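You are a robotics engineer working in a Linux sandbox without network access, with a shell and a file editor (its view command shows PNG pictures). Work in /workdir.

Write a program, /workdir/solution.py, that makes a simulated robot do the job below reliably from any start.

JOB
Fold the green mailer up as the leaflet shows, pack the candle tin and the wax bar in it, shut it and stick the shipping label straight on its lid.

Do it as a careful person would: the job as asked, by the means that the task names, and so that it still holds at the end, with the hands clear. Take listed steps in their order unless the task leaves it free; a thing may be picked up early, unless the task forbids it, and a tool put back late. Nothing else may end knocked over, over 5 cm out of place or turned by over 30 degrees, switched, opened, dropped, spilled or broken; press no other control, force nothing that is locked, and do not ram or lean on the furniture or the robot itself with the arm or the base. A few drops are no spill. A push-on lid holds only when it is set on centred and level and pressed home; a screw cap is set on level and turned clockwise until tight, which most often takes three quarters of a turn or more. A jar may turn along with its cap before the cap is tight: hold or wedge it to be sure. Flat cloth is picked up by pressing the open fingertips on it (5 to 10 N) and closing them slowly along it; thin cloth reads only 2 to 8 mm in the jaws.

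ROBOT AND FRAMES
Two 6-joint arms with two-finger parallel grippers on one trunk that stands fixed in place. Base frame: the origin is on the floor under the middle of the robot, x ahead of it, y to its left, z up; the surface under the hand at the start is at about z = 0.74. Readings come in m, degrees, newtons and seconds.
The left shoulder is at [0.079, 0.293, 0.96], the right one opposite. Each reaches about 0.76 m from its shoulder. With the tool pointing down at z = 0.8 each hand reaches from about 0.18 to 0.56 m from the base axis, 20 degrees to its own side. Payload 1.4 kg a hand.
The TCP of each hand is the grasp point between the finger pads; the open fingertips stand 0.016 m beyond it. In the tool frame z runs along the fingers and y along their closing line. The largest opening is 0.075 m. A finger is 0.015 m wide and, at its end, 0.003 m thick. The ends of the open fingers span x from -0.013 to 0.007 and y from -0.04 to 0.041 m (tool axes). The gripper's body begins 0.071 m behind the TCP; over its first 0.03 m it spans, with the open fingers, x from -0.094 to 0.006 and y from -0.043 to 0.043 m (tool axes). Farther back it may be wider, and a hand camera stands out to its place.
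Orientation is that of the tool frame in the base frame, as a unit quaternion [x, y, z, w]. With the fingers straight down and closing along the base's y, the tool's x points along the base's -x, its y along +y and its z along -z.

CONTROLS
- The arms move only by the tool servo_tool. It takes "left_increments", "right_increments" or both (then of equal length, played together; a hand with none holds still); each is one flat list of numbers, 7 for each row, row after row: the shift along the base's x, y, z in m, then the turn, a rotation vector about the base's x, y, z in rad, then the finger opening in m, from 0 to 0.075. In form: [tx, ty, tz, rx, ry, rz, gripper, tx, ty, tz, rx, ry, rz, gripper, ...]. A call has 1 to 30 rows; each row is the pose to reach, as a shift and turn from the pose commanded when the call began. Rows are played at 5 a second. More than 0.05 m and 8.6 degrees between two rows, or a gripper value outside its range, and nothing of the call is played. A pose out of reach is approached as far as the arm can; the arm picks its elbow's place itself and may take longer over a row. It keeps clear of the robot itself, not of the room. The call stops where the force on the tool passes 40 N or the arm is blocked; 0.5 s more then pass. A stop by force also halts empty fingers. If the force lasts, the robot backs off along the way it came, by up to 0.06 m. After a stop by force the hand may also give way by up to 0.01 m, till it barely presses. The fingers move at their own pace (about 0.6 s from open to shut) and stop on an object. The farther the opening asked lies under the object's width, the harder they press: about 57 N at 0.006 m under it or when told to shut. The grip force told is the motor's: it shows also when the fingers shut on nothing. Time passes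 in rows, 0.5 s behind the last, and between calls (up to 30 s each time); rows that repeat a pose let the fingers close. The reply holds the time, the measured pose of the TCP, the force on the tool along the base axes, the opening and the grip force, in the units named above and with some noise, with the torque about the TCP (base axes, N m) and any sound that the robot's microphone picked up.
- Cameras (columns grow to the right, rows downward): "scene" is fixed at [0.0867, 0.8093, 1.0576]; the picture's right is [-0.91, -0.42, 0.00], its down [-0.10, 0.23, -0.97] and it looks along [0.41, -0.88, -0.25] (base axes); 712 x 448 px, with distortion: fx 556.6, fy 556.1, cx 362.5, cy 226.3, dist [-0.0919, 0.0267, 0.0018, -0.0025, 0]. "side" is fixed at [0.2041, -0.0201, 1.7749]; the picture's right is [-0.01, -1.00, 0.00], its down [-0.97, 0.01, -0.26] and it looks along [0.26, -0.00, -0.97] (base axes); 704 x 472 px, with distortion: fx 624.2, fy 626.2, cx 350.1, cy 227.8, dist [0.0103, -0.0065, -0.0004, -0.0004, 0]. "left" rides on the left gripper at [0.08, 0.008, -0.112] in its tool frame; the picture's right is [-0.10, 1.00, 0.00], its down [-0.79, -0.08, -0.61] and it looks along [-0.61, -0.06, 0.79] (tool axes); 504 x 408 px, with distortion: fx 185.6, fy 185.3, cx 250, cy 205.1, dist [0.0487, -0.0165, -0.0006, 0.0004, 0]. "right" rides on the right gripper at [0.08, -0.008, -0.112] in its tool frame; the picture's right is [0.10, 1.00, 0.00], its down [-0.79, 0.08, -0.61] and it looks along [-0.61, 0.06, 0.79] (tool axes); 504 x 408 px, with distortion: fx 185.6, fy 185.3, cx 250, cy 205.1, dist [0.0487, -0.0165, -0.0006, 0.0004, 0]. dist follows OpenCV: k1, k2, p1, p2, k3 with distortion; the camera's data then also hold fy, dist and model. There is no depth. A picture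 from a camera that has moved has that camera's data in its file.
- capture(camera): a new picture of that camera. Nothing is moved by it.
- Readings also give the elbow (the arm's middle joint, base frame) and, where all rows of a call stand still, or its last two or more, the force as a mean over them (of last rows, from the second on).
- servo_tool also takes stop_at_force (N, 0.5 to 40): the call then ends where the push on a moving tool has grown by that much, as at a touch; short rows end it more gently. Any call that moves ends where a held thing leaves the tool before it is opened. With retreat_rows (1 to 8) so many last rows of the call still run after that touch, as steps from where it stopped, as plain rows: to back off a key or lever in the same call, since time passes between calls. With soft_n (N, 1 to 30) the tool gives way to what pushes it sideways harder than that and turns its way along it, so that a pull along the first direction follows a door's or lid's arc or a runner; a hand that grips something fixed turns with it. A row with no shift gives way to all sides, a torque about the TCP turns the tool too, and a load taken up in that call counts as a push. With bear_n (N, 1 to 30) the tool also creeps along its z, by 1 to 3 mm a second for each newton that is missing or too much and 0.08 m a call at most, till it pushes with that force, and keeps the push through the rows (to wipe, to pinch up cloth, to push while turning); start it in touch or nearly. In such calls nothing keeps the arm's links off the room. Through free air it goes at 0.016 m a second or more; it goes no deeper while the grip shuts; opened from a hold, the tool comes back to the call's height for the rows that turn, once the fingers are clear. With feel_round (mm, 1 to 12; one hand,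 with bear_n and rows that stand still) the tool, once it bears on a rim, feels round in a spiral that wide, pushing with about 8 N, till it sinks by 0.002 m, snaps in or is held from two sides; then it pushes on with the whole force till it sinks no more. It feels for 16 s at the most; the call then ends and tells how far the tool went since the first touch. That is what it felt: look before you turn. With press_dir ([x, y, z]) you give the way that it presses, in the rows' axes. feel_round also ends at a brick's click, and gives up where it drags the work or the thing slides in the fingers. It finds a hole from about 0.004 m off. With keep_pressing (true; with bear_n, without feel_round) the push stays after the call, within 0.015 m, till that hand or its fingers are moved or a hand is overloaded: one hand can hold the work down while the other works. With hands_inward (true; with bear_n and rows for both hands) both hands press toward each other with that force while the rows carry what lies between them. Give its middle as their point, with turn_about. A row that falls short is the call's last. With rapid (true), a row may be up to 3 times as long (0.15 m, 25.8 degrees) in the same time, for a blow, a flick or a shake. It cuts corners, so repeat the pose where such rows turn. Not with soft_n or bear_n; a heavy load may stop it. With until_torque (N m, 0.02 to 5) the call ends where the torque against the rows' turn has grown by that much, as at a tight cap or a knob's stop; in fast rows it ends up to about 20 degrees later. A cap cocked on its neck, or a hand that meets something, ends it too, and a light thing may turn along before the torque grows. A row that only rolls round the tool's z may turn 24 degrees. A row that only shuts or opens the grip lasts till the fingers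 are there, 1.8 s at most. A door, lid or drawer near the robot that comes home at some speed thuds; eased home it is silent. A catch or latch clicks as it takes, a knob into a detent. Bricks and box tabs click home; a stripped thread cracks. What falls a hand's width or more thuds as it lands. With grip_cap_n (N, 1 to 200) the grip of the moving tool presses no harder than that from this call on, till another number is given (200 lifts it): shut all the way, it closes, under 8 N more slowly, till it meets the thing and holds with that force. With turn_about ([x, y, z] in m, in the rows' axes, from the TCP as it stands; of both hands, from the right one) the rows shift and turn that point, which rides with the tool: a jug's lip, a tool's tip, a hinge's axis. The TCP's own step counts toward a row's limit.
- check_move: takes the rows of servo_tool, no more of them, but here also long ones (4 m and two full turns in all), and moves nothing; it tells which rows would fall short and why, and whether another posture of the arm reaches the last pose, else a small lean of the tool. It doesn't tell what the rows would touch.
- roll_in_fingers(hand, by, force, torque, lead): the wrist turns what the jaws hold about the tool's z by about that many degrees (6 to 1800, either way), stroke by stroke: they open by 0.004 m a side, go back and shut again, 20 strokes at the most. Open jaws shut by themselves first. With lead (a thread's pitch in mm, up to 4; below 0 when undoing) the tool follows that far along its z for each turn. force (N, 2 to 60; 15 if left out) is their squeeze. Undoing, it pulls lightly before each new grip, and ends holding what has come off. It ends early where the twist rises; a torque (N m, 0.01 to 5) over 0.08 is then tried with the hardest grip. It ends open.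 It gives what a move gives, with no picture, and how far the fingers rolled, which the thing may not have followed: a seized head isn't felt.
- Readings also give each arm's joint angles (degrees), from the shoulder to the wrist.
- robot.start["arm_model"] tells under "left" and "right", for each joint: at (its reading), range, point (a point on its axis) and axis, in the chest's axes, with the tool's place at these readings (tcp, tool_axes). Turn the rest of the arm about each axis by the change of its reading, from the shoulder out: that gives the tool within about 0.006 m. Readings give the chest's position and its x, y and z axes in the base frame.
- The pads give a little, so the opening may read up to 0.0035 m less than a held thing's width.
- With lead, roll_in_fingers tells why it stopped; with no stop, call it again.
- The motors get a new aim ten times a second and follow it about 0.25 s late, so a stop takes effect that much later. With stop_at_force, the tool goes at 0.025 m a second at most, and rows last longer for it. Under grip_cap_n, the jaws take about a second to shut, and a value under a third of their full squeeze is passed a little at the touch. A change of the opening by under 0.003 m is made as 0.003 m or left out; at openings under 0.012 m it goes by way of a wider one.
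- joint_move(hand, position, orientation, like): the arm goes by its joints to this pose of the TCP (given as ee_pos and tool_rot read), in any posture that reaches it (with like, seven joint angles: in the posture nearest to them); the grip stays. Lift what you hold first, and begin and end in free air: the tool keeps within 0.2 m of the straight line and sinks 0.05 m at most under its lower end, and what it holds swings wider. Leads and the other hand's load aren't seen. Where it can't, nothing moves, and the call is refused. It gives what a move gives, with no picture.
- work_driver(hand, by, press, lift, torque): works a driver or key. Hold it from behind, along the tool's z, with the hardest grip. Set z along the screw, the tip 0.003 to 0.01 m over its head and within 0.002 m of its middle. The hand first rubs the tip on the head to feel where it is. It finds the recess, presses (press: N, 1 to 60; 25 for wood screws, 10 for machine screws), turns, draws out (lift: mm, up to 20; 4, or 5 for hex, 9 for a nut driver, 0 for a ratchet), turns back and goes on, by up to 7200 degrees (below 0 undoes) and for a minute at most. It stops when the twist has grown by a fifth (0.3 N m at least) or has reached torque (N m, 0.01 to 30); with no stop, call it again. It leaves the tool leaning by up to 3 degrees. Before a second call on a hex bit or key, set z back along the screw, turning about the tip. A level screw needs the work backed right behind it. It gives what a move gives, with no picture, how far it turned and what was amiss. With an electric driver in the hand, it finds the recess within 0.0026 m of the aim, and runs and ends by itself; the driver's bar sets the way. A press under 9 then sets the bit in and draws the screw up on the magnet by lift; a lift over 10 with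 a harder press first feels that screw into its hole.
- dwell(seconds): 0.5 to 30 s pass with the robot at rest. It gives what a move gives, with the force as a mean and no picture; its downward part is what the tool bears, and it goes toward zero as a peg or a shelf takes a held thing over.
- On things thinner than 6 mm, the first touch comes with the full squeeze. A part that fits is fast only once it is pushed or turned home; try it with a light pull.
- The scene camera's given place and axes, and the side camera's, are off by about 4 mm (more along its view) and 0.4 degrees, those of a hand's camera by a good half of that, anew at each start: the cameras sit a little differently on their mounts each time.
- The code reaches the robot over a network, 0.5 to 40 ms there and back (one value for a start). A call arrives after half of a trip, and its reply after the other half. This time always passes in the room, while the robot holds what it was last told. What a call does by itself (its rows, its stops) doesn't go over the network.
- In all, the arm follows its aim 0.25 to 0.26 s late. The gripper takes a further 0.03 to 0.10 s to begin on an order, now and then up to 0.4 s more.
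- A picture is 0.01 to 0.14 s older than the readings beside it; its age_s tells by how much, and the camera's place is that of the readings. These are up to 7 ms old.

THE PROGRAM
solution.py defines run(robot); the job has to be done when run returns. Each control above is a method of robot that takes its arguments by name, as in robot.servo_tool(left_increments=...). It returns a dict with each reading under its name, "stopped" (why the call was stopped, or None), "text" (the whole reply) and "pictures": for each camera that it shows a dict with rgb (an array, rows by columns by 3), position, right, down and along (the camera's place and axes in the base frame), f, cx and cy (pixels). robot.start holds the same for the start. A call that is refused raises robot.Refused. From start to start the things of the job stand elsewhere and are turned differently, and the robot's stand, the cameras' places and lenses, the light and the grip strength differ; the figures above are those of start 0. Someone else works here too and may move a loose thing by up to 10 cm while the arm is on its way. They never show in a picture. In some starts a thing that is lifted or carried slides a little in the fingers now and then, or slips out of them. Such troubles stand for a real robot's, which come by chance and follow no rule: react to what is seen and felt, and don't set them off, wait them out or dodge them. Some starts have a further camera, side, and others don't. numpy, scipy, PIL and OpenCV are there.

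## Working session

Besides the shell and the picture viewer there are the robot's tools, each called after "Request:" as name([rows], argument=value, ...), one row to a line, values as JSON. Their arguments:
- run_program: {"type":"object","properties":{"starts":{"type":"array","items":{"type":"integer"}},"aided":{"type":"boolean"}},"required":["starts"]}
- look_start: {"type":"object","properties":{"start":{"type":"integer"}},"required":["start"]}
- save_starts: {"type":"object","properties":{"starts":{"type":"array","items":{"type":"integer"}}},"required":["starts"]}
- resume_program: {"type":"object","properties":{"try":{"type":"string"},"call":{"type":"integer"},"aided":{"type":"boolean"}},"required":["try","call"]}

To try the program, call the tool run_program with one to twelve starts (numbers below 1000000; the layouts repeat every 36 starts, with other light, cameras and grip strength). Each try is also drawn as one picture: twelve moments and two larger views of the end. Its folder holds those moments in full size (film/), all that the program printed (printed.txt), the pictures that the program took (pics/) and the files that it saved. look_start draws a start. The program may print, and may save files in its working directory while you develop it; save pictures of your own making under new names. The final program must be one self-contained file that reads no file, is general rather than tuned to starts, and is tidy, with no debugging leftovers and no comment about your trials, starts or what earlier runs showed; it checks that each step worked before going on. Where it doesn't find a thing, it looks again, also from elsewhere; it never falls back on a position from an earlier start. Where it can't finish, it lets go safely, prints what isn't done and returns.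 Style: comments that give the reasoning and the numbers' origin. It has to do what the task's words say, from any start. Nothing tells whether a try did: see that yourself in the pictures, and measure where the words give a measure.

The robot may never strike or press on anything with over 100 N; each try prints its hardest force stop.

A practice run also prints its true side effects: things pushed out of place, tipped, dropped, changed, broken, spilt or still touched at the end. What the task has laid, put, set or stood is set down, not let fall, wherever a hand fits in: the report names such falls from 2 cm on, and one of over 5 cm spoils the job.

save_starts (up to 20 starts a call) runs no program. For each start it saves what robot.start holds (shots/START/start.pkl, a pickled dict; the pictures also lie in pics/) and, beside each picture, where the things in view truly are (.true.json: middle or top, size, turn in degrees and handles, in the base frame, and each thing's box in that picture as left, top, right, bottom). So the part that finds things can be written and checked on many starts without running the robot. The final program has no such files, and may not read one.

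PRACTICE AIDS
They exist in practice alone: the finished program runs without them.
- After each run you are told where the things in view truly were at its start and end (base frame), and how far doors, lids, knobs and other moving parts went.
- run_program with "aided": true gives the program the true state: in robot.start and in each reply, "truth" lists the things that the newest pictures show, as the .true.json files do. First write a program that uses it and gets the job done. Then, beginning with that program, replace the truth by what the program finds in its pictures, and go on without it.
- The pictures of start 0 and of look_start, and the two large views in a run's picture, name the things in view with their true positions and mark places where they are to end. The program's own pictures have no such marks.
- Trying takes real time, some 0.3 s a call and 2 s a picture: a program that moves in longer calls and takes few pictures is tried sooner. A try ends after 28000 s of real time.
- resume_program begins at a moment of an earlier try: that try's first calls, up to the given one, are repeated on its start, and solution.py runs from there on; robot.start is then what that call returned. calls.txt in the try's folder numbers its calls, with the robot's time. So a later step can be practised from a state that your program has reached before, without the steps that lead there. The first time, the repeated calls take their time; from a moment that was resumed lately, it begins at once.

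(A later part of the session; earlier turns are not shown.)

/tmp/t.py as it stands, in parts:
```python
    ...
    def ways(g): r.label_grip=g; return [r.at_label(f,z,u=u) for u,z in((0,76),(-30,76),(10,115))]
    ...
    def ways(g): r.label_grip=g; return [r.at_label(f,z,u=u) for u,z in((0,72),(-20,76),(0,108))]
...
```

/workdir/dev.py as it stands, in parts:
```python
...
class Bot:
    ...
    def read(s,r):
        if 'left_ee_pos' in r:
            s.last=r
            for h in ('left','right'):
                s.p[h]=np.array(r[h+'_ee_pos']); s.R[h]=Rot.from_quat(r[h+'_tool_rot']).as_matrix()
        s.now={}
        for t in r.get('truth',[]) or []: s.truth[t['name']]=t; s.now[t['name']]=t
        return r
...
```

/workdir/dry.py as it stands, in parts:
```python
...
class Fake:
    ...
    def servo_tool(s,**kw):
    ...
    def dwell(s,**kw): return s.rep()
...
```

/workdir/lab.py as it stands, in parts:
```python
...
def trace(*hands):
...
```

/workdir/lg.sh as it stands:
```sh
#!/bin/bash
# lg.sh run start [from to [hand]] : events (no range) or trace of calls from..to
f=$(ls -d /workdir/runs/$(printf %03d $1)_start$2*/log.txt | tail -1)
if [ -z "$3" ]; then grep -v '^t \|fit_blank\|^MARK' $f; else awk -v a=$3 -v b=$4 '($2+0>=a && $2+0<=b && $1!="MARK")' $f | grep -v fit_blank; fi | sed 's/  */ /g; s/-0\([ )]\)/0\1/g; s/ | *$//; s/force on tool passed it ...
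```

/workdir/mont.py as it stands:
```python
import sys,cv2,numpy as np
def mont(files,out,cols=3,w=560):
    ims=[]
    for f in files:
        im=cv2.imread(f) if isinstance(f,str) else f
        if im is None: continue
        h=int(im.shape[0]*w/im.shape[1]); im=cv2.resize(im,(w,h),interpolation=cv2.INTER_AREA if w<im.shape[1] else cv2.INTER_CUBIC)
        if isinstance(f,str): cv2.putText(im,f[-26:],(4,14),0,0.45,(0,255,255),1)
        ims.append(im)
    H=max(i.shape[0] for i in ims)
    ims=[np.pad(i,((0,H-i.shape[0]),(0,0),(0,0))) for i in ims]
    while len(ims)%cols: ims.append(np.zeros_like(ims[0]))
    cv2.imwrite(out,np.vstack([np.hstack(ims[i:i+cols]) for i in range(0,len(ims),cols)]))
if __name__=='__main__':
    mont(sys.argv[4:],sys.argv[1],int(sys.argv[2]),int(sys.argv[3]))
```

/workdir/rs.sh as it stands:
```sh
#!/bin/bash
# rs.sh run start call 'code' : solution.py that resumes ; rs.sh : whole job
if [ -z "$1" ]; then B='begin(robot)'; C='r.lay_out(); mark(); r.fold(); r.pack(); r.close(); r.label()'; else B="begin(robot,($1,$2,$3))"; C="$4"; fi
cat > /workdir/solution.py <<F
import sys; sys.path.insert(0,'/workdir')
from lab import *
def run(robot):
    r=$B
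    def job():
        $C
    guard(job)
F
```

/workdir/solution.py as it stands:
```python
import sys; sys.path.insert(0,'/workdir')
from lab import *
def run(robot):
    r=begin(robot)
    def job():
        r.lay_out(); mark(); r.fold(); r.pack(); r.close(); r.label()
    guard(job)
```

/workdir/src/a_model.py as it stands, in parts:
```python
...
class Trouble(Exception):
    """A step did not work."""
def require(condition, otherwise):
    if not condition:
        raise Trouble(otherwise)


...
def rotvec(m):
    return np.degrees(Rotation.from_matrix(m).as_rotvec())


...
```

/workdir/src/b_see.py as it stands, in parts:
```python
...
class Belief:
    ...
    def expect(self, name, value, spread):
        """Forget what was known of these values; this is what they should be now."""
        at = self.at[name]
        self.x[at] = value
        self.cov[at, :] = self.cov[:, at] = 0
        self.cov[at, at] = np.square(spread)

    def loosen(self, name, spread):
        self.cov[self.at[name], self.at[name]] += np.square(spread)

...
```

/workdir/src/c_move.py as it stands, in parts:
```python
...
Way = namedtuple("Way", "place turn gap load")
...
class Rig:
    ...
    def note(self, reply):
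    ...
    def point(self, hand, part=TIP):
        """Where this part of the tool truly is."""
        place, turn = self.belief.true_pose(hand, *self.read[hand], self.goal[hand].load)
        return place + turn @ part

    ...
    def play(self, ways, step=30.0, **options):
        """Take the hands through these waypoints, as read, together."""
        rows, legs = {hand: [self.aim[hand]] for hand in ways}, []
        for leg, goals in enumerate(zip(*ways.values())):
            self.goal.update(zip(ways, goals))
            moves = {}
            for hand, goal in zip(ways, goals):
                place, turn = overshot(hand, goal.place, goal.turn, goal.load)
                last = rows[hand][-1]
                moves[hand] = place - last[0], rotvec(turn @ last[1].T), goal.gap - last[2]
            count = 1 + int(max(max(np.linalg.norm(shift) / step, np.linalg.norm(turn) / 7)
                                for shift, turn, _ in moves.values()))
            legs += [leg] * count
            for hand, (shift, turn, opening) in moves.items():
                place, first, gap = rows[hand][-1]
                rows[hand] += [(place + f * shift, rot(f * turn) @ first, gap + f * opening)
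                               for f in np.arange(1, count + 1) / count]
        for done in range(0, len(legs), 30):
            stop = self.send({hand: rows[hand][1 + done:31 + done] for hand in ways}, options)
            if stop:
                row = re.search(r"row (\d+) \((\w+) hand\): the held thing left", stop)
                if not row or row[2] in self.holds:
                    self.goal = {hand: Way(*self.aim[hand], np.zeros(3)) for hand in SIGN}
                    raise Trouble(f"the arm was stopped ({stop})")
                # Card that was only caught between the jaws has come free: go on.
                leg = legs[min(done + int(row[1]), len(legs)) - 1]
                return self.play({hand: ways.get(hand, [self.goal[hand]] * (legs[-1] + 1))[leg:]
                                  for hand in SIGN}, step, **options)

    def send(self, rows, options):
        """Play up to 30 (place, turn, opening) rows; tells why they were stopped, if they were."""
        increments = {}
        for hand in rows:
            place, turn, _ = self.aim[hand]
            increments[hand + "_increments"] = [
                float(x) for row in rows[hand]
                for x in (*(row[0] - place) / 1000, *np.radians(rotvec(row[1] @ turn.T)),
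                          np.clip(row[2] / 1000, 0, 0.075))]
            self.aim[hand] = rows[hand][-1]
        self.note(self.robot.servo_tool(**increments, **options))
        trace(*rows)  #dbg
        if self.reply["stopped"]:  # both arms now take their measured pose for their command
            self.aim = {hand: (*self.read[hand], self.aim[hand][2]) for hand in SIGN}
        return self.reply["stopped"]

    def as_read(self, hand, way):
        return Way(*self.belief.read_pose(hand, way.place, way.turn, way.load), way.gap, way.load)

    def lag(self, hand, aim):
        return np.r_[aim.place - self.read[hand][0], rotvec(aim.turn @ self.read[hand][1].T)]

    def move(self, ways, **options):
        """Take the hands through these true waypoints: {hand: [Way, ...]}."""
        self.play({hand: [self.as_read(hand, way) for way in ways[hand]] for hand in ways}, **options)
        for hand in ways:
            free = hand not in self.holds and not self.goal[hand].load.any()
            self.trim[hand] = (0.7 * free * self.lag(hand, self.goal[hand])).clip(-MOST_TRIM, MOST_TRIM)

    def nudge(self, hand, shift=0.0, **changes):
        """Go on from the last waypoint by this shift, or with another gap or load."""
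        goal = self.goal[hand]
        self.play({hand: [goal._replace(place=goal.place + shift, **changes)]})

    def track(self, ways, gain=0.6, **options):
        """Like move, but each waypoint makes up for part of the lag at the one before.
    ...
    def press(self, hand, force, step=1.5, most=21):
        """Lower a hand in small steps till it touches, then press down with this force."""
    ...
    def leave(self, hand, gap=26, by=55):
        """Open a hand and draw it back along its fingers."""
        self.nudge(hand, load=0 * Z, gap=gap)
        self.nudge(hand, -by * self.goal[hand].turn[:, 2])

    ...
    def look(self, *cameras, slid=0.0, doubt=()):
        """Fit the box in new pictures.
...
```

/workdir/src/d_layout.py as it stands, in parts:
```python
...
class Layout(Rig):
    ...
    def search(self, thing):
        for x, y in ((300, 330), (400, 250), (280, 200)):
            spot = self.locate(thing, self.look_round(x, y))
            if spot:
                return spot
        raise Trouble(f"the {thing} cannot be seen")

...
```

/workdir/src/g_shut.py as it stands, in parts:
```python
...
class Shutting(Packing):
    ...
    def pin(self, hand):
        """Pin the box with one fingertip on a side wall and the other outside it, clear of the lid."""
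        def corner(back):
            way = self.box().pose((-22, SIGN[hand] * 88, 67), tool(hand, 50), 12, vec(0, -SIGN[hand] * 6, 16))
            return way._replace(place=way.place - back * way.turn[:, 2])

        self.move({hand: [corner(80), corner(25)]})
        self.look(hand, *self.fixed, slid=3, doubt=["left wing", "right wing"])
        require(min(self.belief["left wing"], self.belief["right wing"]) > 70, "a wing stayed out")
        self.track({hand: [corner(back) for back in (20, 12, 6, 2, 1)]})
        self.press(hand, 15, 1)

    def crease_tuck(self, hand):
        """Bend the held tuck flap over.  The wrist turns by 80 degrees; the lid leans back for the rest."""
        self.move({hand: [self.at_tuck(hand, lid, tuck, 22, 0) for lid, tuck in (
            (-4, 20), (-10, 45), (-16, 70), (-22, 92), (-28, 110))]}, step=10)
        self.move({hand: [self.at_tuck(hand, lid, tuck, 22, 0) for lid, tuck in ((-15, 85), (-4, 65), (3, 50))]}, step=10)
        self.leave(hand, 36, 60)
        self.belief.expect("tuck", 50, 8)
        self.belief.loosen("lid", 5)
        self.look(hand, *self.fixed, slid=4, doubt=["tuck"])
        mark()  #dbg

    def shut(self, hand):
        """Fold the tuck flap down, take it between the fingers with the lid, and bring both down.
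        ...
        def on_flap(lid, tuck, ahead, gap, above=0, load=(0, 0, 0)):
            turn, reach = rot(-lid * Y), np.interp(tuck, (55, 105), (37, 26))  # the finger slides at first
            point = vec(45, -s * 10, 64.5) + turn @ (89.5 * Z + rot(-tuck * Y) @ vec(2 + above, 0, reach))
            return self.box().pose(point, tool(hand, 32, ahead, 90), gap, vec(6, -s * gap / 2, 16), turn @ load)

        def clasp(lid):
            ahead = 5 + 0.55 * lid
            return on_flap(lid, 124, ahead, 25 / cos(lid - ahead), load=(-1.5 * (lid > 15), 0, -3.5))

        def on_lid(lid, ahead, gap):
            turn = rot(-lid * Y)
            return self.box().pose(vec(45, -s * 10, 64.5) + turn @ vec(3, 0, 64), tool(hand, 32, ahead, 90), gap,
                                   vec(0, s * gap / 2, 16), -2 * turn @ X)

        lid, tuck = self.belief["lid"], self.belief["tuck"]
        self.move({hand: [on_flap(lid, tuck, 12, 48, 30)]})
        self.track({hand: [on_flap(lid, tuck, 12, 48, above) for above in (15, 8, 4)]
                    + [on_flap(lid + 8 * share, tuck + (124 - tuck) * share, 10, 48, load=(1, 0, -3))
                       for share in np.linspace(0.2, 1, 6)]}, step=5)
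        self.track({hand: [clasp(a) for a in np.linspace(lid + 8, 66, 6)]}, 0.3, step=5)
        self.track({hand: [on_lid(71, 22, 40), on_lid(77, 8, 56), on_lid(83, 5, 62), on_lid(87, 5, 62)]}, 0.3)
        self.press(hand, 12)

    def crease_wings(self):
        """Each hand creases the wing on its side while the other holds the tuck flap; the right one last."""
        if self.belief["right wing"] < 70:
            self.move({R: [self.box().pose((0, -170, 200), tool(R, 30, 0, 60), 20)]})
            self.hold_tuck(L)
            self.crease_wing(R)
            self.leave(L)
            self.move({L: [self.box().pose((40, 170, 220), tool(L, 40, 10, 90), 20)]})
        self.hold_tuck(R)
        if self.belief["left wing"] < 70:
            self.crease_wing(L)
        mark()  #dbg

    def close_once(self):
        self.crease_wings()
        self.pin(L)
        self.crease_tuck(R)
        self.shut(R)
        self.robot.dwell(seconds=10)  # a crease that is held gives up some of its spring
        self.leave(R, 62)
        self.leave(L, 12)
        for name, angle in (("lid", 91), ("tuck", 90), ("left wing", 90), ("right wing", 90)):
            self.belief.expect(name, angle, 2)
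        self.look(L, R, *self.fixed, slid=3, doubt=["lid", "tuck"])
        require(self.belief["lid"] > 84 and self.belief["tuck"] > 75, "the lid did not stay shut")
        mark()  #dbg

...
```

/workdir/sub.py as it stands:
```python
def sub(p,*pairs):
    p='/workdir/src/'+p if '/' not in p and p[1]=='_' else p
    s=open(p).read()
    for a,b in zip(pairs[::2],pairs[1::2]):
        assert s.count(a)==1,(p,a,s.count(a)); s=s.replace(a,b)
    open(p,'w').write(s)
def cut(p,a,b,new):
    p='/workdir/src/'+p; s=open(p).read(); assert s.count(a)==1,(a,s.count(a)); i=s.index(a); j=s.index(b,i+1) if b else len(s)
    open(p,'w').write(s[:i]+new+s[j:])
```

```bash
cd /workdir; ./lg.sh 90 2 567 604 | cut -c1-140; python3 mont.py v/a.png 3 520 runs/090_start1/ov/600_*.jpg
```

```text
567 crease_wing:22 L(44 134 102)~(2 14 28)F(0 0 -2)g50 r(43 -10 172)~(0 1 4)F(4 1 4)g2
568 pin:53 L(-34 103 59)~(9 14 20)F(-1 2 3)g12 r(42 -11 172)~(0 1 4)F(2 -1 3)g2 | lid=1
 chose 571 Lwing 92>92/90 Rwing 93>93/91
 see 571 pin:54 427 err(-3 5 -1 0 -1 -1) (458 24 0 0 3)
572 pin:56 L(-19 106 64)~(3 16 22)F(-5 -1 2)g12 r(41 -11 172)~(0 1 4)F(1 0 2)g2
573 pin:56 L(-24 103 60)~(4 15 21)F(0 0 2)g12 r(41 -11 172)~(0 1 4)F(0 0 2)g2
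574 pin:56 L(-24 100 57)~(5 14 19)F(-3 6 7)g12 r(41 -12 172)~(0 2 4)F(0 -2 3)g2
575 pin:56 L(-26 100 57)~(5 12 17)F(-1 8 8)g12 r(41 -10 171)~(0 2 5)F(2 -2 3)g2
576 pin:56 L(-24 101 57)~(6 13 16)F(-4 8 9)g12 r(41 -11 171)~(-1 3 5)F(2 -2 3)g2 | (459 21 0 0 4)
577 pin:57 L(-24 100 57)~(6 13 15)F(-6 7 10)g12 r(41 -11 171)~(-1 3 5)F(1 -2 2)g2
578 pin:57 L(-32 100 29)~(9 9 34)F(0 1 1)g12 r(41 -10 171)~(-2 11 5)F(2 -3 3)g3 | (460 11 0 0 5)
579 crease_tuck:61 l(-48 98 12)~(12 3 51)F(-2 2 4)g12 R(47 -11 153)~(-2 2 -6)F(-1 -2 4)g2 | tuck=88 lid=6 (475 21 8 11 5)
580 crease_tuck:63 l(-53 99 12)~(12 3 51)F(-1 2 5)g11 R(7 -12 173)~(-7 6 -6)F(1 -1 -2)g2 | tuck=44 lid=10 (478 20 10 1 4) can(5 -29) wax(2 3
581 crease_tuck:64 l(-52 100 12)~(12 3 51)F(0 1 5)g12 R(4 -5 170)~(-3 1 -3)F(3 1 -1)g36 | lid=4 Rwing=91 (477 19 6 3 4)
582 crease_tuck:64 l(-53 102 12)~(12 3 51)F(-1 2 5)g12 R(-39 -33 198)~(-3 -2 -3)F(2 2 0)g36 | (478 17 0 0 4)
 SEEK 585 (15 0 1 0 1 0)
 chose 585 tuck 50>56/43
 see 585 crease_tuck:67 377 tuck=47/43 err(-4 6 1 0 0 0) 
586 shut:93 l(-53 102 12)~(12 3 51)F(-2 0 4)g12 R(56 22 215)~(-9 -2 -6)F(-5 -3 -2)g48
587 shut:94 l(-53 102 12)~(12 3 51)F(-1 1 4)g12 R(30 17 190)~(1 3 5)F(7 4 1)g48
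588 shut:94 l(-53 102 12)~(12 3 51)F(-1 2 4)g12 R(28 20 189)~(3 3 5)F(8 5 2)g48
589 shut:94 l(-53 102 12)~(12 3 51)F(-1 1 5)g12 R(30 21 189)~(2 3 4)F(6 4 0)g48
590 shut:94 l(-53 102 12)~(12 3 51)F(-1 2 6)g12 R(27 21 172)~(-3 3 6)F(6 4 4)g48 | tuck=52 lid=11
591 shut:94 l(-53 102 12)~(12 3 51)F(0 2 5)g12 R(23 21 168)~(-3 3 4)F(5 3 5)g48 | tuck=60
592 shut:94 l(-53 102 12)~(12 3 51)F(0 1 4)g12 R(19 21 160)~(-1 3 3)F(4 2 7)g48 | tuck=75 lid=14
593 shut:94 l(-53 102 12)~(11 3 51)F(0 2 4)g12 R(20 20 157)~(1 4 0)F(-3 -2 8)g48 | tuck=80
594 shut:94 l(-53 102 12)~(11 3 51)F(-1 1 4)g12 R(20 20 149)~(3 5 0)F(-5 -4 9)g48 | tuck=101
595 shut:94 l(-53 102 12)~(11 3 51)F(-1 2 4)g12 R(22 21 141)~(4 5 1)F(-2 -2 8)g48 | tuck=122 lid=11
596 shut:97 l(-53 102 12)~(12 3 51)F(-1 2 5)g12 R(13 23 132)~(3 4 9)F(5 3 2)g25 | tuck=136
597 shut:97 l(-53 102 12)~(12 3 51)F(0 2 6)g12 R(3 23 127)~(1 3 9)F(5 2 3)g26 | lid=19
598 shut:97 l(-49 102 12)~(12 3 51)F(0 1 4)g12 R(-4 22 122)~(0 4 6)F(4 2 3)g26 | lid=25 (474 17 0 0 4)
599 shut:97 l(-49 102 12)~(12 3 51)F(-2 1 5)g12 R(-11 21 115)~(-2 4 2)F(3 0 4)g26 | lid=32
600 shut:97 l(-49 102 12)~(11 3 51)F(0 1 4)g12 R(-20 21 102)~(-1 4 2)F(0 0 4)g26 | lid=44
601 shut:97 l(-50 101 12)~(12 3 51)F(0 1 5)g12 R(-24 20 91)~(-2 4 0)F(-4 -4 5)g27 | lid=54
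602 shut:98 l(-52 101 12)~(12 3 51)F(0 2 5)g12 R(-29 23 89)~(-7 -3 -6)F(-2 -1 3)g40 | tuck=112 lid=55 (477 18 0 0 4)
603 shut:98 l(-47 102 12)~(12 3 51)F(-1 0 5)g12 R(-34 22 82)~(-10 -4 -5)F(-2 -1 4)g57 | tuck=84 lid=64 (472 17 0 0 4)
604 shut:98 l(-47 102 12)~(12 3 51)F(-1 1 6)g12 R(-38 22 77)~(-12 -6 -6)F(-1 0 4)g62 | tuck=79 lid=71
```

View /workdir/v/a.png

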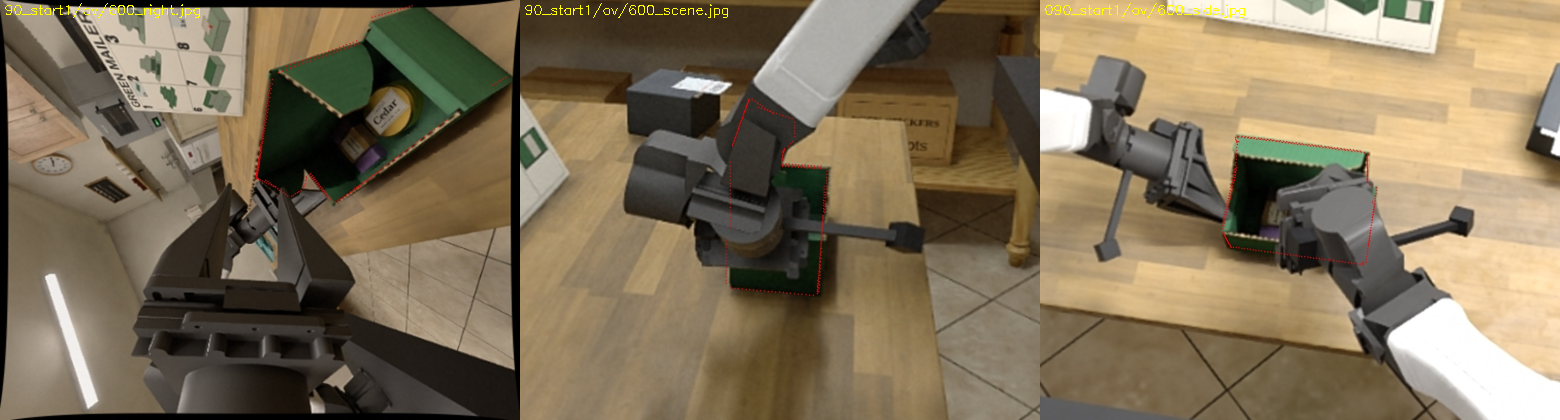

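```bash
cd /workdir; CUT=230 ./lg.sh 90 2 509 566 | grep -v ' R(' | awk 'NR<=6 || /EXTRA/ || NR%3==0' | cut -c1-230; grep -n 'EXTRA' runs/090_start2/log.txt | cut -c1-250; tail -3 runs/090_start2/calls.txt | cut -c1-200
```

```text
509 close:133 L(-27 36 180)~(-7 2 1)F(0 0 -2)g40
511 hold_tuck:38 L(27 20 238)~(6 -1 0)F(-5 2 -2)g40
 see 514 hold_tuck:39 264 err(-5 4 0 0 -1 -1) 
515 hold_tuck:40 L(40 18 226)~(-3 1 -1)F(-6 2 -2)g40
516 hold_tuck:40 L(38 21 199)~(-4 -1 0)F(-6 2 -3)g40
517 hold_tuck:40 L(36 20 175)~(-3 -2 0)F(-7 3 -2)g40
520 hold_tuck:43 L(22 22 170)~(0 -1 5)F(-7 3 -2)g2 | tuck=-2 lid=0 (475 12 4 3 -1)
 EXTRA 539 crease_wings:107 {'left hand out of reach, approached as far as the arm can': 'row 2 (row 2: joint 4 at its end (1 is at the shoulder); short by 0.028 m and 0.0 degrees)'}
539 crease_wings:107 L(31 37 191)~(5 13 29)F(5 -1 0)g26
551 crease_wing:16 L(75 152 92)~(6 13 24)F(-6 -1 0)g20 r(41 -12 171)~(3 1 5)F(4 2 5)g2
554 crease_wing:18 L(58 118 99)~(6 14 26)F(5 3 -1)g20 r(41 -12 171)~(3 1 5)F(3 1 5)g2 | Lwing=4
557 crease_wing:18 L(40 95 98)~(4 11 27)F(3 3 -1)g48 r(41 -12 171)~(4 2 5)F(4 0 5)g2 | Lwing=76
560 crease_wing:18 L(40 63 101)~(11 12 24)F(-7 2 1)g20 r(44 -11 172)~(0 1 4)F(4 2 4)g2 | Lwing=154 lid=2
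563 crease_wing:21 L(42 64 101)~(8 15 25)F(1 0 0)g32 r(44 -10 172)~(-1 1 4)F(4 1 4)g2 | Lwing=149
566 crease_wing:21 L(46 109 101)~(2 14 25)F(-5 -1 0)g50 r(43 -10 172)~(0 1 4)F(3 0 3)g2
189:  EXTRA 196 raise_back:199 {'left hand out of reach, approached as far as the arm can': "row 5 (row 5: the arm can't take that pose from this posture; short by 0.009 m and 0.0 degrees)"}
282:  EXTRA 290 latch:291 {'heard': 'click'}
384:  EXTRA 393 latch:291 {'heard': 'click'}
524:  EXTRA 539 crease_wings:107 {'left hand out of reach, approached as far as the arm can': 'row 2 (row 2: joint 4 at its end (1 is at the shoulder); short by 0.028 m and 0.0 degrees)'}
614 703.0 s capture
615 703.1 s capture
616 703.1 s capture
```

```bash
cd /workdir; grep -h -o "out of reach[^}]*" runs/08[5-9]*/log.txt runs/090*/log.txt | sort | uniq -c | cut -c1-200 | head; cat > /tmp/e1.py <<'E'
def exp(r):
    r.shut(R)
    for t in (3,10,20,30,30):
        r.robot.dwell(seconds=t); g=r.goal[R]
        r.nudge(R,load=0*Z); r.nudge(R,25*Z); r.robot.dwell(seconds=2); print('after',t,[(k,round(r.robot.now[k]['now'],1)) for k in('lid','tuck')])
        r.play({R:[g._replace(load=0*Z)]},step=5); r.play({R:[g]})
    r.nudge(R,load=0*Z); r.nudge(R,60*Z); r.nudge(R,250*Z); print(r.reply['text'][-400:])
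    p,T=r.read[R]; t0=r.reply['time']; print(r.reply['right_joint angles'])
    r.note(r.robot.joint_move(hand=R,position=list(p/1000),orientation=list(Rotation.from_matrix(T).as_quat()),like=r.reply['right_joint angles']))
    print('jm',r.reply['time']-t0,r.read[R][0]-p,r.reply['right_joint angles'],r.width[R]); r.aim[R]=(p,T,r.aim[R][2]); r.goal[R]=Way(*r.aim[R],0*Z)
    r.nudge(R,-50*Z); r.nudge(R,-50*Z)
E
cp /tmp/e1.py e1.py; ./rs.sh 90 4 541 'exec(open("/workdir/e1.py").read(),globals()); exp(r)'
```

```text
      1 out of reach, approached as far as the arm can': "row 1 (row 1: the arm would meet the robot's body; short by 0.003 m and 4.0 degrees)"
      1 out of reach, approached as far as the arm can': "row 1 (row 1: the arm would meet the robot's body; short by 0.004 m and 1.0 degrees)"
      1 out of reach, approached as far as the arm can': "row 14 (row 14: the arm can't take that pose from this posture; short by 0.004 m and 0.0 degrees)"
      1 out of reach, approached as far as the arm can': "row 2 (row 2: the arm can't take that pose from this posture; short by 0.012 m and 3.0 degrees)"
      1 out of reach, approached as far as the arm can': "row 3 (row 3: the arm can't take that pose from this posture; short by 0.011 m and 3.0 degrees)"
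      1 out of reach, approached as far as the arm can': "row 5 (row 5: the arm can't take that pose from this posture; short by 0.009 m and 0.0 degrees)"
      1 out of reach, approached as far as the arm can': "row 5 (row 5: the arm can't take that pose from this posture; short by 0.018 m and 3.0 degrees)"
      1 out of reach, approached as far as the arm can': "row 6 (row 6: the arm would meet the robot's body; short by 0.005 m and 7.0 degrees)"
      1 out of reach, approached as far as the arm can': 'row 1 (row 1: the arm is stretched; short by 0.011 m and 2.0 degrees)'
      1 out of reach, approached as far as the arm can': 'row 2 (row 2: joint 4 at its end (1 is at the shoulder); short by 0.011 m and 1.0 degrees)'
```

Request:
resume_program(try="090_start4", call=541, aided=true)

```text
start 4: the program ran to its end; ended at 768 s after 62 calls; force stops 0; side effects: sp mailer left roll is still touched; picture: runs/091_start4/film.png
truly, at the start (base frame, m): green mailer middle [0.385, -0.056, 0.741], turned -77.0 degrees; candle tin middle [0.568, 0.266, 0.75], turned -43.0 degrees; green mailer inside top [0.389, -0.055, 0.743], turned -77.0 degrees; wax bar middle [0.467, 0.167, 0.749], turned -134.0 degrees; shipping label middle [0.548, -0.305, 0.815], turned -124.0 degrees; green mailer left inner wall middle [0.34, 0.132, 0.741], turned to -0.0 degrees (shut 90.0, open 0.0); green mailer left wall top middle [0.348, 0.099, 0.741], turned to -0.0 degrees (shut 90.0, open 0.0); green mailer right outer wall middle [0.414, -0.178, 0.741], turned to -0.0 degrees (shut 90.0, open 0.0); green mailer right front ear middle [0.336, -0.181, 0.741], turned to -0.0 degrees (shut 90.0, open 0.0); green mailer right wall top middle [0.422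, -0.212, 0.741], turned to -0.0 degrees (shut 90.0, open 0.0); green mailer left outer wall middle [0.356, 0.065, 0.741], turned to -0.0 degrees (shut 90.0, open 0.0); green mailer right inner wall middle [0.43, -0.245, 0.741], turned to -0.0 degrees (shut 90.0, open 0.0); green mailer left front ear middle [0.285, 0.033, 0.741], turned to -0.0 degrees (shut 90.0, open 0.0); green mailer right back ear middle [0.485, -0.146, 0.741], turned to 0.0 degrees (shut 90.0, open 0.0); green mailer left back ear middle [0.434, 0.069, 0.741], turned to 0.0 degrees (shut 90.0, open 0.0); green mailer front wall middle [0.309, -0.075, 0.741], turned to -0.0 degrees (shut 90.0, open 0.0)
truly, at the end (base frame, m): green mailer middle [0.445, 0.022, 0.741], turned -90.0 degrees; candle tin middle [0.46, -0.005, 0.753], turned -39.0 degrees; green mailer inside top [0.449, 0.022, 0.743], turned -90.0 degrees; wax bar middle [0.451, 0.056, 0.752], turned 180.0 degrees; shipping label middle [0.548, -0.305, 0.815], turned -124.0 degrees; green mailer left wall top middle [0.445, 0.111, 0.804], turned to 90.0 degrees (shut 90.0, open 0.0); green mailer left lid wing middle [0.443, 0.104, 0.789], turned to 91.2 degrees (shut 90.0, open 0.0); green mailer left front ear middle [0.419, 0.112, 0.772], turned to 90.0 degrees (shut 90.0, open 0.0); green mailer left outer wall middle [0.445, 0.115, 0.773], turned to 90.4 degrees (shut 90.0, open 0.0); green mailer left inner wall middle [0.445, 0.108, 0.774], turned to 89.4 degrees (shut 90.0, open 0.0); green mailer left back ear middle [0.471, 0.112, 0.771], turned to 90.0 degrees (shut 90.0, open 0.0); green mailer lid middle [0.446, 0.022, 0.812], turned to 79.8 degrees (shut 90.0, open 0.0); green mailer tuck flap middle [0.401, 0.022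, 0.791], turned to 98.5 degrees (shut 90.0, open 0.0); green mailer front wall middle [0.398, 0.022, 0.773], turned to 89.2 degrees (shut 90.0, open 0.0); green mailer back wall middle [0.491, 0.022, 0.773], turned to 91.1 degrees (shut 90.0, open 0.0); green mailer right lid wing middle [0.442, -0.06, 0.789], turned to 89.8 degrees (shut 90.0, open 0.0)
truly, parts that move: green mailer left inner wall turns from 90 (shut) to 0 (open) degrees: -0 at the start, -0 to 111.3 on the way, 89.4 at the end; green mailer left wall top turns from 90 (shut) to 0 (open) degrees: -0 at the start, -0 to 101.6 on the way, 90 at the end; green mailer right outer wall turns from 90 (shut) to 0 (open) degrees: -0 at the start, -7.6 to 90.4 on the way, 89.6 at the end; green mailer right front ear turns from 90 (shut) to 0 (open) degrees: -0 at the start, -0 to 147.4 on the way, 89.4 at the end; green mailer right wall top turns from 90 (shut) to 0 (open) degrees: -0 at the start, -0 to 98.8 on the way, 80.1 at the end; green mailer left outer wall turns from 90 (shut) to 0 (open) degrees: -0 at the start, -0 to 90.4 on the way, 90.4 at the end; green mailer right inner wall turns from 90 (shut) to 0 (open) degrees: -0 at the start, -0 to 105.7 on the way, 99.2 at the end; green mailer left front ear turns from 90 (shut) to 0 (open) degrees: -0 at the start, -0 to 153.4 on the way, 90 at the end
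```

```bash
cd /workdir; grep -v '^t ' runs/091_start4/log.txt | cut -c1-200; grep -o 'tuck=[0-9]*' runs/091_start4/log.txt | head -14 | tr '\n' ' '; ./lg.sh 91 4 594 604
```

```text
after 3 [('lid', 88.6), ('tuck', 91.0)]
after 10 [('lid', 86.6), ('tuck', 92.9)]
after 20 [('lid', 79.9), ('tuck', 98.5)]
after 30 [('lid', 86.7), ('tuck', 92.8)]
after 30 [('lid', 79.9), ('tuck', 98.5)]
  EXTRA 598 job:6 {'right hand out of reach, approached as far as the arm can': 'row 8 (row 8: joint 4 at its end (1 is at the shoulder); short by 0.011 m and 0.0 degrees)'}
 [43.0, 43.6, 0.0, 18.4, 86.0, 74.6, -46.1]
right_elbow: [0.2081, -0.1622, 1.151]
right hand out of reach, approached as far as the arm can: row 8 (row 8: joint 4 at its end (1 is at the shoulder); short by 0.011 m and 0.0 degrees)
right joints allow a turn about the tool's z of: [0.0, -70.0]
chest position: [-0.0, 0.0, 0.9598]
chest axes: [[1.0, 0.0, 0.0002], [0.0, 1.0, 0.0], [-0.0002, 0.0, 1.0]]
[43.0, 43.6, 0.0, 18.4, 86.0, 74.6, -46.1]
jm 0.6999999999999318 [-1.1 -1.9 -4.3] [42.9, 42.9, 0.0, 20.5, 85.6, 74.7, -46.1] 62.199999999999996
  snap 603 
END 603 lab(103 -327 75 -34) lid=80 tuck=98 F=89 B=91 Lwing=91 Rwing=90
tuck=53 tuck=57 tuck=70 tuck=86 tuck=89 tuck=105 tuck=118 tuck=128 tuck=144 tuck=141 tuck=139 tuck=136 tuck=123 tuck=108 594 job:6 l(-23 90 62)~(3 0 5)F(4 2 16)g13 R(-44 16 69)~(2 1 -3)F(-1 0 3)g62 | tuck=90 lid=90
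595 job:6 l(-23 90 62)~(3 0 5)F(4 2 15)g13 R(-41 18 67)~(3 3 4)F(-6 -6 24)g62 | tuck=88 lid=92
596 job:6 l(-23 90 62)~(3 0 5)F(2 2 15)g14 R(-43 17 67)~(0 1 -1)F(-4 -3 1)g62
597 job:6 l(-23 90 62)~(3 0 5)F(1 2 16)g13 R(-39 20 123)~(-3 -2 2)F(0 1 -2)g62
 EXTRA 598 job:6 {'right hand out of reach, approached as far as the arm can': 'row 8 (row 8: joint 4 at its end (1 is at the shoulder); short by 0.01
598 job:6 l(-23 90 62)~(3 0 5)F(3 2 15)g13 R(-34 25 342)~(-4 -4 34)F(-2 -2 0)g62 | lid=80 tuck=98
600 job:6 l(-23 90 62)~(3 0 5)F(3 2 16)g13 R(-42 18 285)~(6 5 6)F(5 4 2)g62
601 job:6 l(-23 90 62)~(3 0 5)F(2 2 15)g13 R(-41 18 236)~(4 5 5)F(5 3 2)g62
 snap 603 
END 603 lab(103 -327 75 -34) lid=80 tuck=98 F=89 B=91 Lwing=91 Rwing=90
```

```bash
cd /workdir; ./lg.sh 91 4 560 596 | sed 's/l([^R]*R/R/' | cut -c1-110
```

```text
560 shut:98 R(-36 19 76)~(-16 -7 -8)F(0 -2 4)g63 | tuck=100 lid=79
561 shut:98 R(-38 18 71)~(-17 -8 -8)F(-1 -2 6)g63 | lid=85 tuck=94
562 shut:99 R(-39 18 71)~(-17 -8 -10)F(2 0 6)g63
563 shut:99 R(-40 18 68)~(-16 -8 -8)F(2 1 5)g63 | lid=90 tuck=90
564 shut:99 R(-42 17 66)~(-14 -7 -8)F(1 -2 7)g63 | lid=92 tuck=88
565 shut:99 R(-38 18 67)~(0 2 4)F(-5 -4 24)g62
567 job:6 R(-40 16 67)~(-2 0 -2)F(-2 -3 2)g62
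568 job:6 R(-38 18 88)~(-4 -1 2)F(0 0 -2)g62 | Rtop=80
570 job:6 R(-44 15 67)~(2 2 -2)F(-2 -2 4)g62
571 job:6 R(-42 17 66)~(4 3 5)F(-5 -5 25)g62
573 job:6 R(-44 15 67)~(1 1 -1)F(-4 -5 4)g62
574 job:6 R(-40 19 89)~(-3 -3 1)F(1 -1 -2)g62
576 job:6 R(-44 15 68)~(2 1 -2)F(-2 -1 3)g62
577 job:6 R(-41 17 66)~(2 4 5)F(-7 -5 25)g62
579 job:6 R(-43 17 67)~(1 0 -1)F(-4 -3 2)g62
580 job:6 R(-40 19 88)~(-3 -3 2)F(0 1 -2)g62
582 job:6 R(-44 15 68)~(1 2 -2)F(-1 -1 5)g62
583 job:6 R(-42 17 67)~(3 3 4)F(-6 -4 25)g62
585 job:6 R(-44 15 66)~(1 1 -1)F(-2 -3 6)g62
586 job:6 R(-40 19 88)~(-2 -2 3)F(0 -1 -2)g62
588 job:6 R(-44 15 67)~(1 1 -2)F(-1 -1 4)g62
589 job:6 R(-41 18 67)~(3 3 4)F(-6 -6 26)g62
591 job:6 R(-43 16 67)~(1 1 -1)F(-5 -4 3)g62
592 job:6 R(-39 21 89)~(-3 -3 1)F(1 0 -3)g62
594 job:6 R(-44 16 69)~(2 1 -3)F(-1 0 3)g62 | tuck=90 lid=90
595 job:6 R(-41 18 67)~(3 3 4)F(-6 -6 24)g62 | tuck=88 lid=92
596 job:6 R(-43 17 67)~(0 1 -1)F(-4 -3 1)g62
```

```bash
cd /workdir
python3 - <<'E'
from sub import *
cut('src/c_move.py','        for done in range(0, len(legs), 30):','    def as_read(','''        for done in range(0, len(legs), 30):
            row, short = self.send({hand: rows[hand][1 + done:31 + done] for hand in ways}, options)
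            if row:
                rest = {hand: ways[hand][legs[min(done + row, len(legs)) - 1]:] for hand in ways}
                if short and done + row == 1:  # this waypoint cannot be got any nearer
                    rest = {hand: way[1:] or way * (hand not in short) for hand, way in rest.items()}
                if not short:
                    rest.update({hand: [self.goal[hand]] * len(rest[OTHER[hand]]) for hand in SIGN if hand not in ways})
                return self.play({hand: way for hand, way in rest.items() if way}, step, **options)

    def send(self, rows, options):
        """Play up to 30 (place, turn, opening) rows.

        Where the call ends early without harm, tells in which row, and which hands fell short.
        """
        increments = {}
        for hand in rows:
            place, turn, _ = self.aim[hand]
            increments[hand + "_increments"] = [
                float(x) for row in rows[hand]
                for x in (*(row[0] - place) / 1000, *np.radians(rotvec(row[1] @ turn.T)),
                          np.clip(row[2] / 1000, 0, 0.075))]
        self.note(self.robot.servo_tool(**increments, **options))
        stop, short = self.reply["stopped"], dict(re.findall(r"(\\w+) hand out of reach.*?row (\\d+)", self.reply["text"]))
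        last = min(map(int, short.values()), default=0)
        self.aim.update({hand: rows[hand][last - 1] for hand in rows})
        trace(*rows)  #dbg
        if stop:  # both arms now take their measured pose for their command
            self.aim = {hand: (*self.read[hand], self.aim[hand][2]) for hand in SIGN}
            freed = re.search(r"row (\\d+) \\((\\w+) hand\\): the held thing left", stop)
            if freed and freed[2] not in self.holds:  # card that was only caught between the jaws
                return int(freed[1]), {}
            self.goal = {hand: Way(*self.aim[hand], np.zeros(3)) for hand in SIGN}
            raise Trouble(f"the arm was stopped ({stop})")
        for hand in short:
            self.rebase(hand)
        return last, short

    def rebase(self, hand):
        """A hand that fell short has an unknown command; a joint move to where it is gives it a known one."""
        place, turn = self.read[hand]
        self.aim[hand] = place, turn, self.aim[hand][2]
        with suppress(self.robot.Refused):
            self.note(self.robot.joint_move(hand=hand, position=list(place / 1000), like=self.reply[hand + "_joint angles"],
                                            orientation=list(Rotation.from_matrix(turn).as_quat())))

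''')
sub('src/c_move.py','''        rows, legs = {hand: [self.aim[hand]] for hand in ways}, []
''','''        rows, legs = {hand: [self.aim[hand]] for hand in ways}, []
''')
sub('src/g_shut.py','''        self.press(hand, 15, 1)
''','''        self.press(hand, 15, 1)
        require(self.point(hand)[2] > TABLE + 52, "the finger missed the side wall")
''','''        self.belief.expect("tuck", 50, 8)
        self.belief.loosen("lid", 5)
        self.look(hand, *self.fixed, slid=4, doubt=["tuck"])
''','''        self.belief.expect("tuck", 52, 2)  # seen from here, the flap hardly stands out from the box
        self.belief.loosen("lid", 5)
        self.look(hand, *self.fixed, slid=4)
''','self.leave(L)\n','self.leave(L, by=36)\n',
'(37, 26))','(47, 41))',
'''            return on_flap(lid, 124, ahead, 25 / cos(lid - ahead), load=(-1.5 * (lid > 15), 0, -3.5))''',
'''            return on_flap(lid, 121, ahead, 38.5 / cos(lid - ahead), load=(-1.5 * (lid > 15), 0, -2))''',
'vec(3, 0, 64)','vec(3, 0, 55)')
cut('src/g_shut.py','        self.move({hand: [on_flap(lid, tuck, 12, 48, 30)]})','        self.press(hand, 12)','''        self.move({hand: [on_flap(lid, tuck, 12, 58, 30)]})
        self.track({hand: [on_flap(lid, tuck, 12, 58, above) for above in (15, 8, 4)]
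                    + [on_flap(lid + 8 * share, tuck + (112 - tuck) * share, 10, 58, load=(1, 0, -2))
                       for share in (0.2, 0.4, 0.6, 0.8, 1, 1)]}, step=5)
        self.track({hand: [clasp(a) for a in np.linspace(lid + 8, 64, 7)]}, 0.4, step=5)
        self.track({hand: [on_lid(69, 15, 44), on_lid(77, 6, 56), on_lid(83, 5, 62), on_lid(87, 5, 62)]}, 0.3)
''')
sub('src/g_shut.py','        self.robot.dwell(seconds=10)  # a crease that is held gives up some of its spring','        self.robot.dwell(seconds=10)  # a crease that is held gives up some of its spring')
E
cat dry.py | head -50; cat > e1.py <<'E'
def exp(r):
    r.belief.expect('tuck',52,2); r.shut(R); r.robot.dwell(seconds=10); r.leave(R,62); r.leave(L,12); r.robot.dwell(seconds=5); r.nudge(R,1*Z)
E
./rs.sh 90 4 541 'exec(open("/workdir/e1.py").read(),globals()); exp(r)'
```

```text
"""dry run: follows the commands exactly and reports reach and collision margins"""
import sys,pickle,numpy as np,kin
from scipy.spatial.transform import Rotation as Rot
S,X=pickle.load(open('/workdir/spheres.pkl','rb'))
X=X.copy(); X[:,3]=np.maximum(X[:,3],[12 if s[0]=='hand' and abs(s[1][2])>40 else 0 for s in S])
def spheres(h,p,R,g):
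    q,F,m=kin.ik(h,p,R)
    return np.array([F[l][0]+F[l][1]@(c[:3]/1000+[0,sh*g/2,0]) for (l,_,_,sh),c in zip(S,X)]),q,m
RAD=X[:,3]/1000
from cfit0 import X0
def margins(st):
    a,qa,ma=spheres('left',*st['left']); b,qb,mb=spheres('right',*st['right'])
    arm=(np.linalg.norm(a[:,None]-b,axis=-1)-RAD[:,None]-RAD).min()*1000
    r0=X0[:,3]/1000
    body=[(np.maximum(c[:,0]-r0-0.152,c[:,2]-r0-0.9)).min()*1000 for c in(a,b)]
    PL=np.array([[x,y,-70] for x in(-20,-90) for y in(-78,78)])/1000
    HW=np.array([[x,y,-52] for x in(6,-94) for y in(-43,43)]+[[100,0,-122]])/1000; tab=[]
    for i,h in enumerate(('left','right')):
        c=st[h][0]+PL@st[h][1].T; body[i]=min(body[i],np.maximum(c[:,0]-0.152,c[:,2]-0.92).min()*1000)
        tab.append((st[h][0]+HW@st[h][1].T)[:,2].min()*1000-745)
    return dict(jl=ma,jr=mb,arm=arm,bl=body[0],br=body[1],tl=tab[0],tr=tab[1]),qa,qb
class Fake:
    class Refused(Exception): pass
    def __init__(s,n):
        s.start=pickle.load(open(f'/workdir/shots/{n}/start.pkl','rb')); s.n=0
        s.st={h:(np.array(s.start[h+'_ee_pos']),Rot.from_quat(s.start[h+'_tool_rot']).as_matrix(),0.075) for h in('left','right')}
    def rep(s):
        r=dict(s.start); r['stopped']=None
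        for h,(p,R,g) in s.st.items():
            r[h+'_ee_pos']=list(p); r[h+'_tool_rot']=Rot.from_matrix(R).as_quat(); r[h+'_finger_gap']=max(g,0.0025); r[h+'_force']=[0,0,30 if (p+R[:,2]*0.016)[2]-abs(R[2,1])*g/2<0.746 else 0]
        r.pop('arm_model'); r['heard']='click'; return r
    def servo_tool(s,**kw):
        s.n+=1; st0=dict(s.st); worst={}
        rows={h:np.reshape(kw[h+'_increments'],(-1,7)) for h in s.st if h+'_increments' in kw}
        for i in range(len(next(iter(rows.values())))):
            for h,r in rows.items(): s.st[h]=(st0[h][0]+r[i,:3],Rot.from_rotvec(r[i,3:6]).as_matrix()@st0[h][1],r[i,6])
            m,qa,qb=margins(s.st)
            for k,v in m.items():
                if v<4 and v<worst.get(k,(9,))[0]: worst[k]=(round(v),i,(qa if k=='jl' else qb).round().tolist() if k[0]=='j' else '')
        if worst and (lab.line(),set(worst))!=getattr(s,'was',0): print('DRY',lab.line(),worst,file=sys.stderr); s.was=(lab.line(),set(worst))
        return s.rep()
    def dwell(s,**kw): return s.rep()
    def capture(s,camera): return s.rep()
if __name__=='__main__':
    import os,io,lab; lab.DRY=True; lab.Belief.choose=lambda *a,**k:None
    f=Fake(int(sys.argv[1])); import solution; os.chdir('/tmp'); sys.stdout=io.StringIO(); solution.run(f); print('calls',f.n,file=sys.stderr)Traceback (most recent call last):
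  File "<stdin>", line 2, in <module>
  File "/workdir/sub.py", line 8, in cut
    p='/workdir/src/'+p; s=open(p).read(); assert s.count(a)==1,(a,s.count(a)); i=s.index(a); j=s.index(b,i+1) if b else len(s)
                           ~~~~^^^
FileNotFoundError: [Errno 2] No such file or directory: '/workdir/src/src/c_move.py'
```

```bash
cd /workdir; python3 - <<'E'
from sub import *
cut('c_move.py','        for done in range(0, len(legs), 30):','    def as_read(','''        for done in range(0, len(legs), 30):
            row, short = self.send({hand: rows[hand][1 + done:31 + done] for hand in ways}, options)
            if row:
                rest = {hand: ways[hand][legs[min(done + row, len(legs)) - 1]:] for hand in ways}
                if not short:  # the stop has relaxed the idle hand too
                    self.play({hand: [self.goal[hand]] for hand in SIGN if hand not in ways})
                elif done + row == 1:  # this waypoint cannot be got any nearer
                    rest = {hand: way[1:] or way * (hand not in short) for hand, way in rest.items()}
                return self.play({hand: way for hand, way in rest.items() if way}, step, **options)

    def send(self, rows, options):
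        """Play up to 30 (place, turn, opening) rows.

        Where the call ends early without harm, tells in which row, and which hands fell short.
        """
        increments = {}
        for hand in rows:
            place, turn, _ = self.aim[hand]
            increments[hand + "_increments"] = [
                float(x) for row in rows[hand]
                for x in (*(row[0] - place) / 1000, *np.radians(rotvec(row[1] @ turn.T)),
                          np.clip(row[2] / 1000, 0, 0.075))]
        self.note(self.robot.servo_tool(**increments, **options))
        stop = self.reply["stopped"]
        short = dict(re.findall(r"(\\w+) hand out of reach.*?row (\\d+)", self.reply["text"]))
        last = min(map(int, short.values()), default=0)
        self.aim.update({hand: rows[hand][last - 1] for hand in rows})
        trace(*rows)  #dbg
        if stop:  # both arms now take their measured pose for their command
            self.aim = {hand: (*self.read[hand], self.aim[hand][2]) for hand in SIGN}
            freed = re.search(r"row (\\d+) \\((\\w+) hand\\): the held thing left", stop)
            if freed and freed[2] not in self.holds:  # card that was only caught between the jaws
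                return int(freed[1]), {}
            self.goal = {hand: Way(*self.aim[hand], np.zeros(3)) for hand in SIGN}
            raise Trouble(f"the arm was stopped ({stop})")
        for hand in short:
            self.rebase(hand)
        return last, short

    def rebase(self, hand):
        """A hand that fell short has an unknown command; a joint move to where it is gives it a known one."""
        place, turn = self.read[hand]
        self.aim[hand] = place, turn, self.aim[hand][2]
        with suppress(self.robot.Refused):
            self.note(self.robot.joint_move(
                hand=hand, position=list(place / 1000), orientation=list(Rotation.from_matrix(turn).as_quat()),
                like=self.reply[hand + "_joint angles"]))

''')
sub('g_shut.py','''        self.press(hand, 15, 1)
''','''        self.press(hand, 15, 1)
        require(self.point(hand)[2] > TABLE + 52, "the finger missed the side wall")
''','''        self.belief.expect("tuck", 50, 8)
        self.belief.loosen("lid", 5)
        self.look(hand, *self.fixed, slid=4, doubt=["tuck"])
''','''        self.belief.expect("tuck", 52, 2)  # seen from here, the flap hardly stands out from the box
        self.belief.loosen("lid", 5)
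        self.look(hand, *self.fixed, slid=4)
''','self.leave(L)\n','self.leave(L, by=36)\n',
'(37, 26))','(47, 41))',
'''            return on_flap(lid, 124, ahead, 25 / cos(lid - ahead), load=(-1.5 * (lid > 15), 0, -3.5))''',
'''            return on_flap(lid, 121, ahead, 38.5 / cos(lid - ahead), load=(-1.5 * (lid > 15), 0, -2))''',
'vec(3, 0, 64)','vec(3, 0, 55)')
cut('g_shut.py','        self.move({hand: [on_flap(lid, tuck, 12, 48, 30)]})','        self.press(hand, 12)','''        self.move({hand: [on_flap(lid, tuck, 12, 58, 30)]})
        self.track({hand: [on_flap(lid, tuck, 12, 58, above) for above in (15, 8, 4)]
                    + [on_flap(lid + 8 * share, tuck + (112 - tuck) * share, 10, 58, load=(1, 0, -2))
                       for share in (0.2, 0.4, 0.6, 0.8, 1, 1)]}, step=5)
        self.track({hand: [clasp(a) for a in np.linspace(lid + 8, 64, 7)]}, 0.4, step=5)
        self.track({hand: [on_lid(69, 15, 44), on_lid(77, 6, 56), on_lid(83, 5, 62), on_lid(87, 5, 62)]}, 0.3)
''')
E
cat > e1.py <<'E'
def exp(r):
    r.belief.expect('tuck',52,2); r.shut(R); r.robot.dwell(seconds=10); r.leave(R,62); r.leave(L,12); r.robot.dwell(seconds=5); r.nudge(R,1*Z)
E
./rs.sh 90 4 541 'exec(open("/workdir/e1.py").read(),globals()); exp(r)'
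```

```text
(no output)
```

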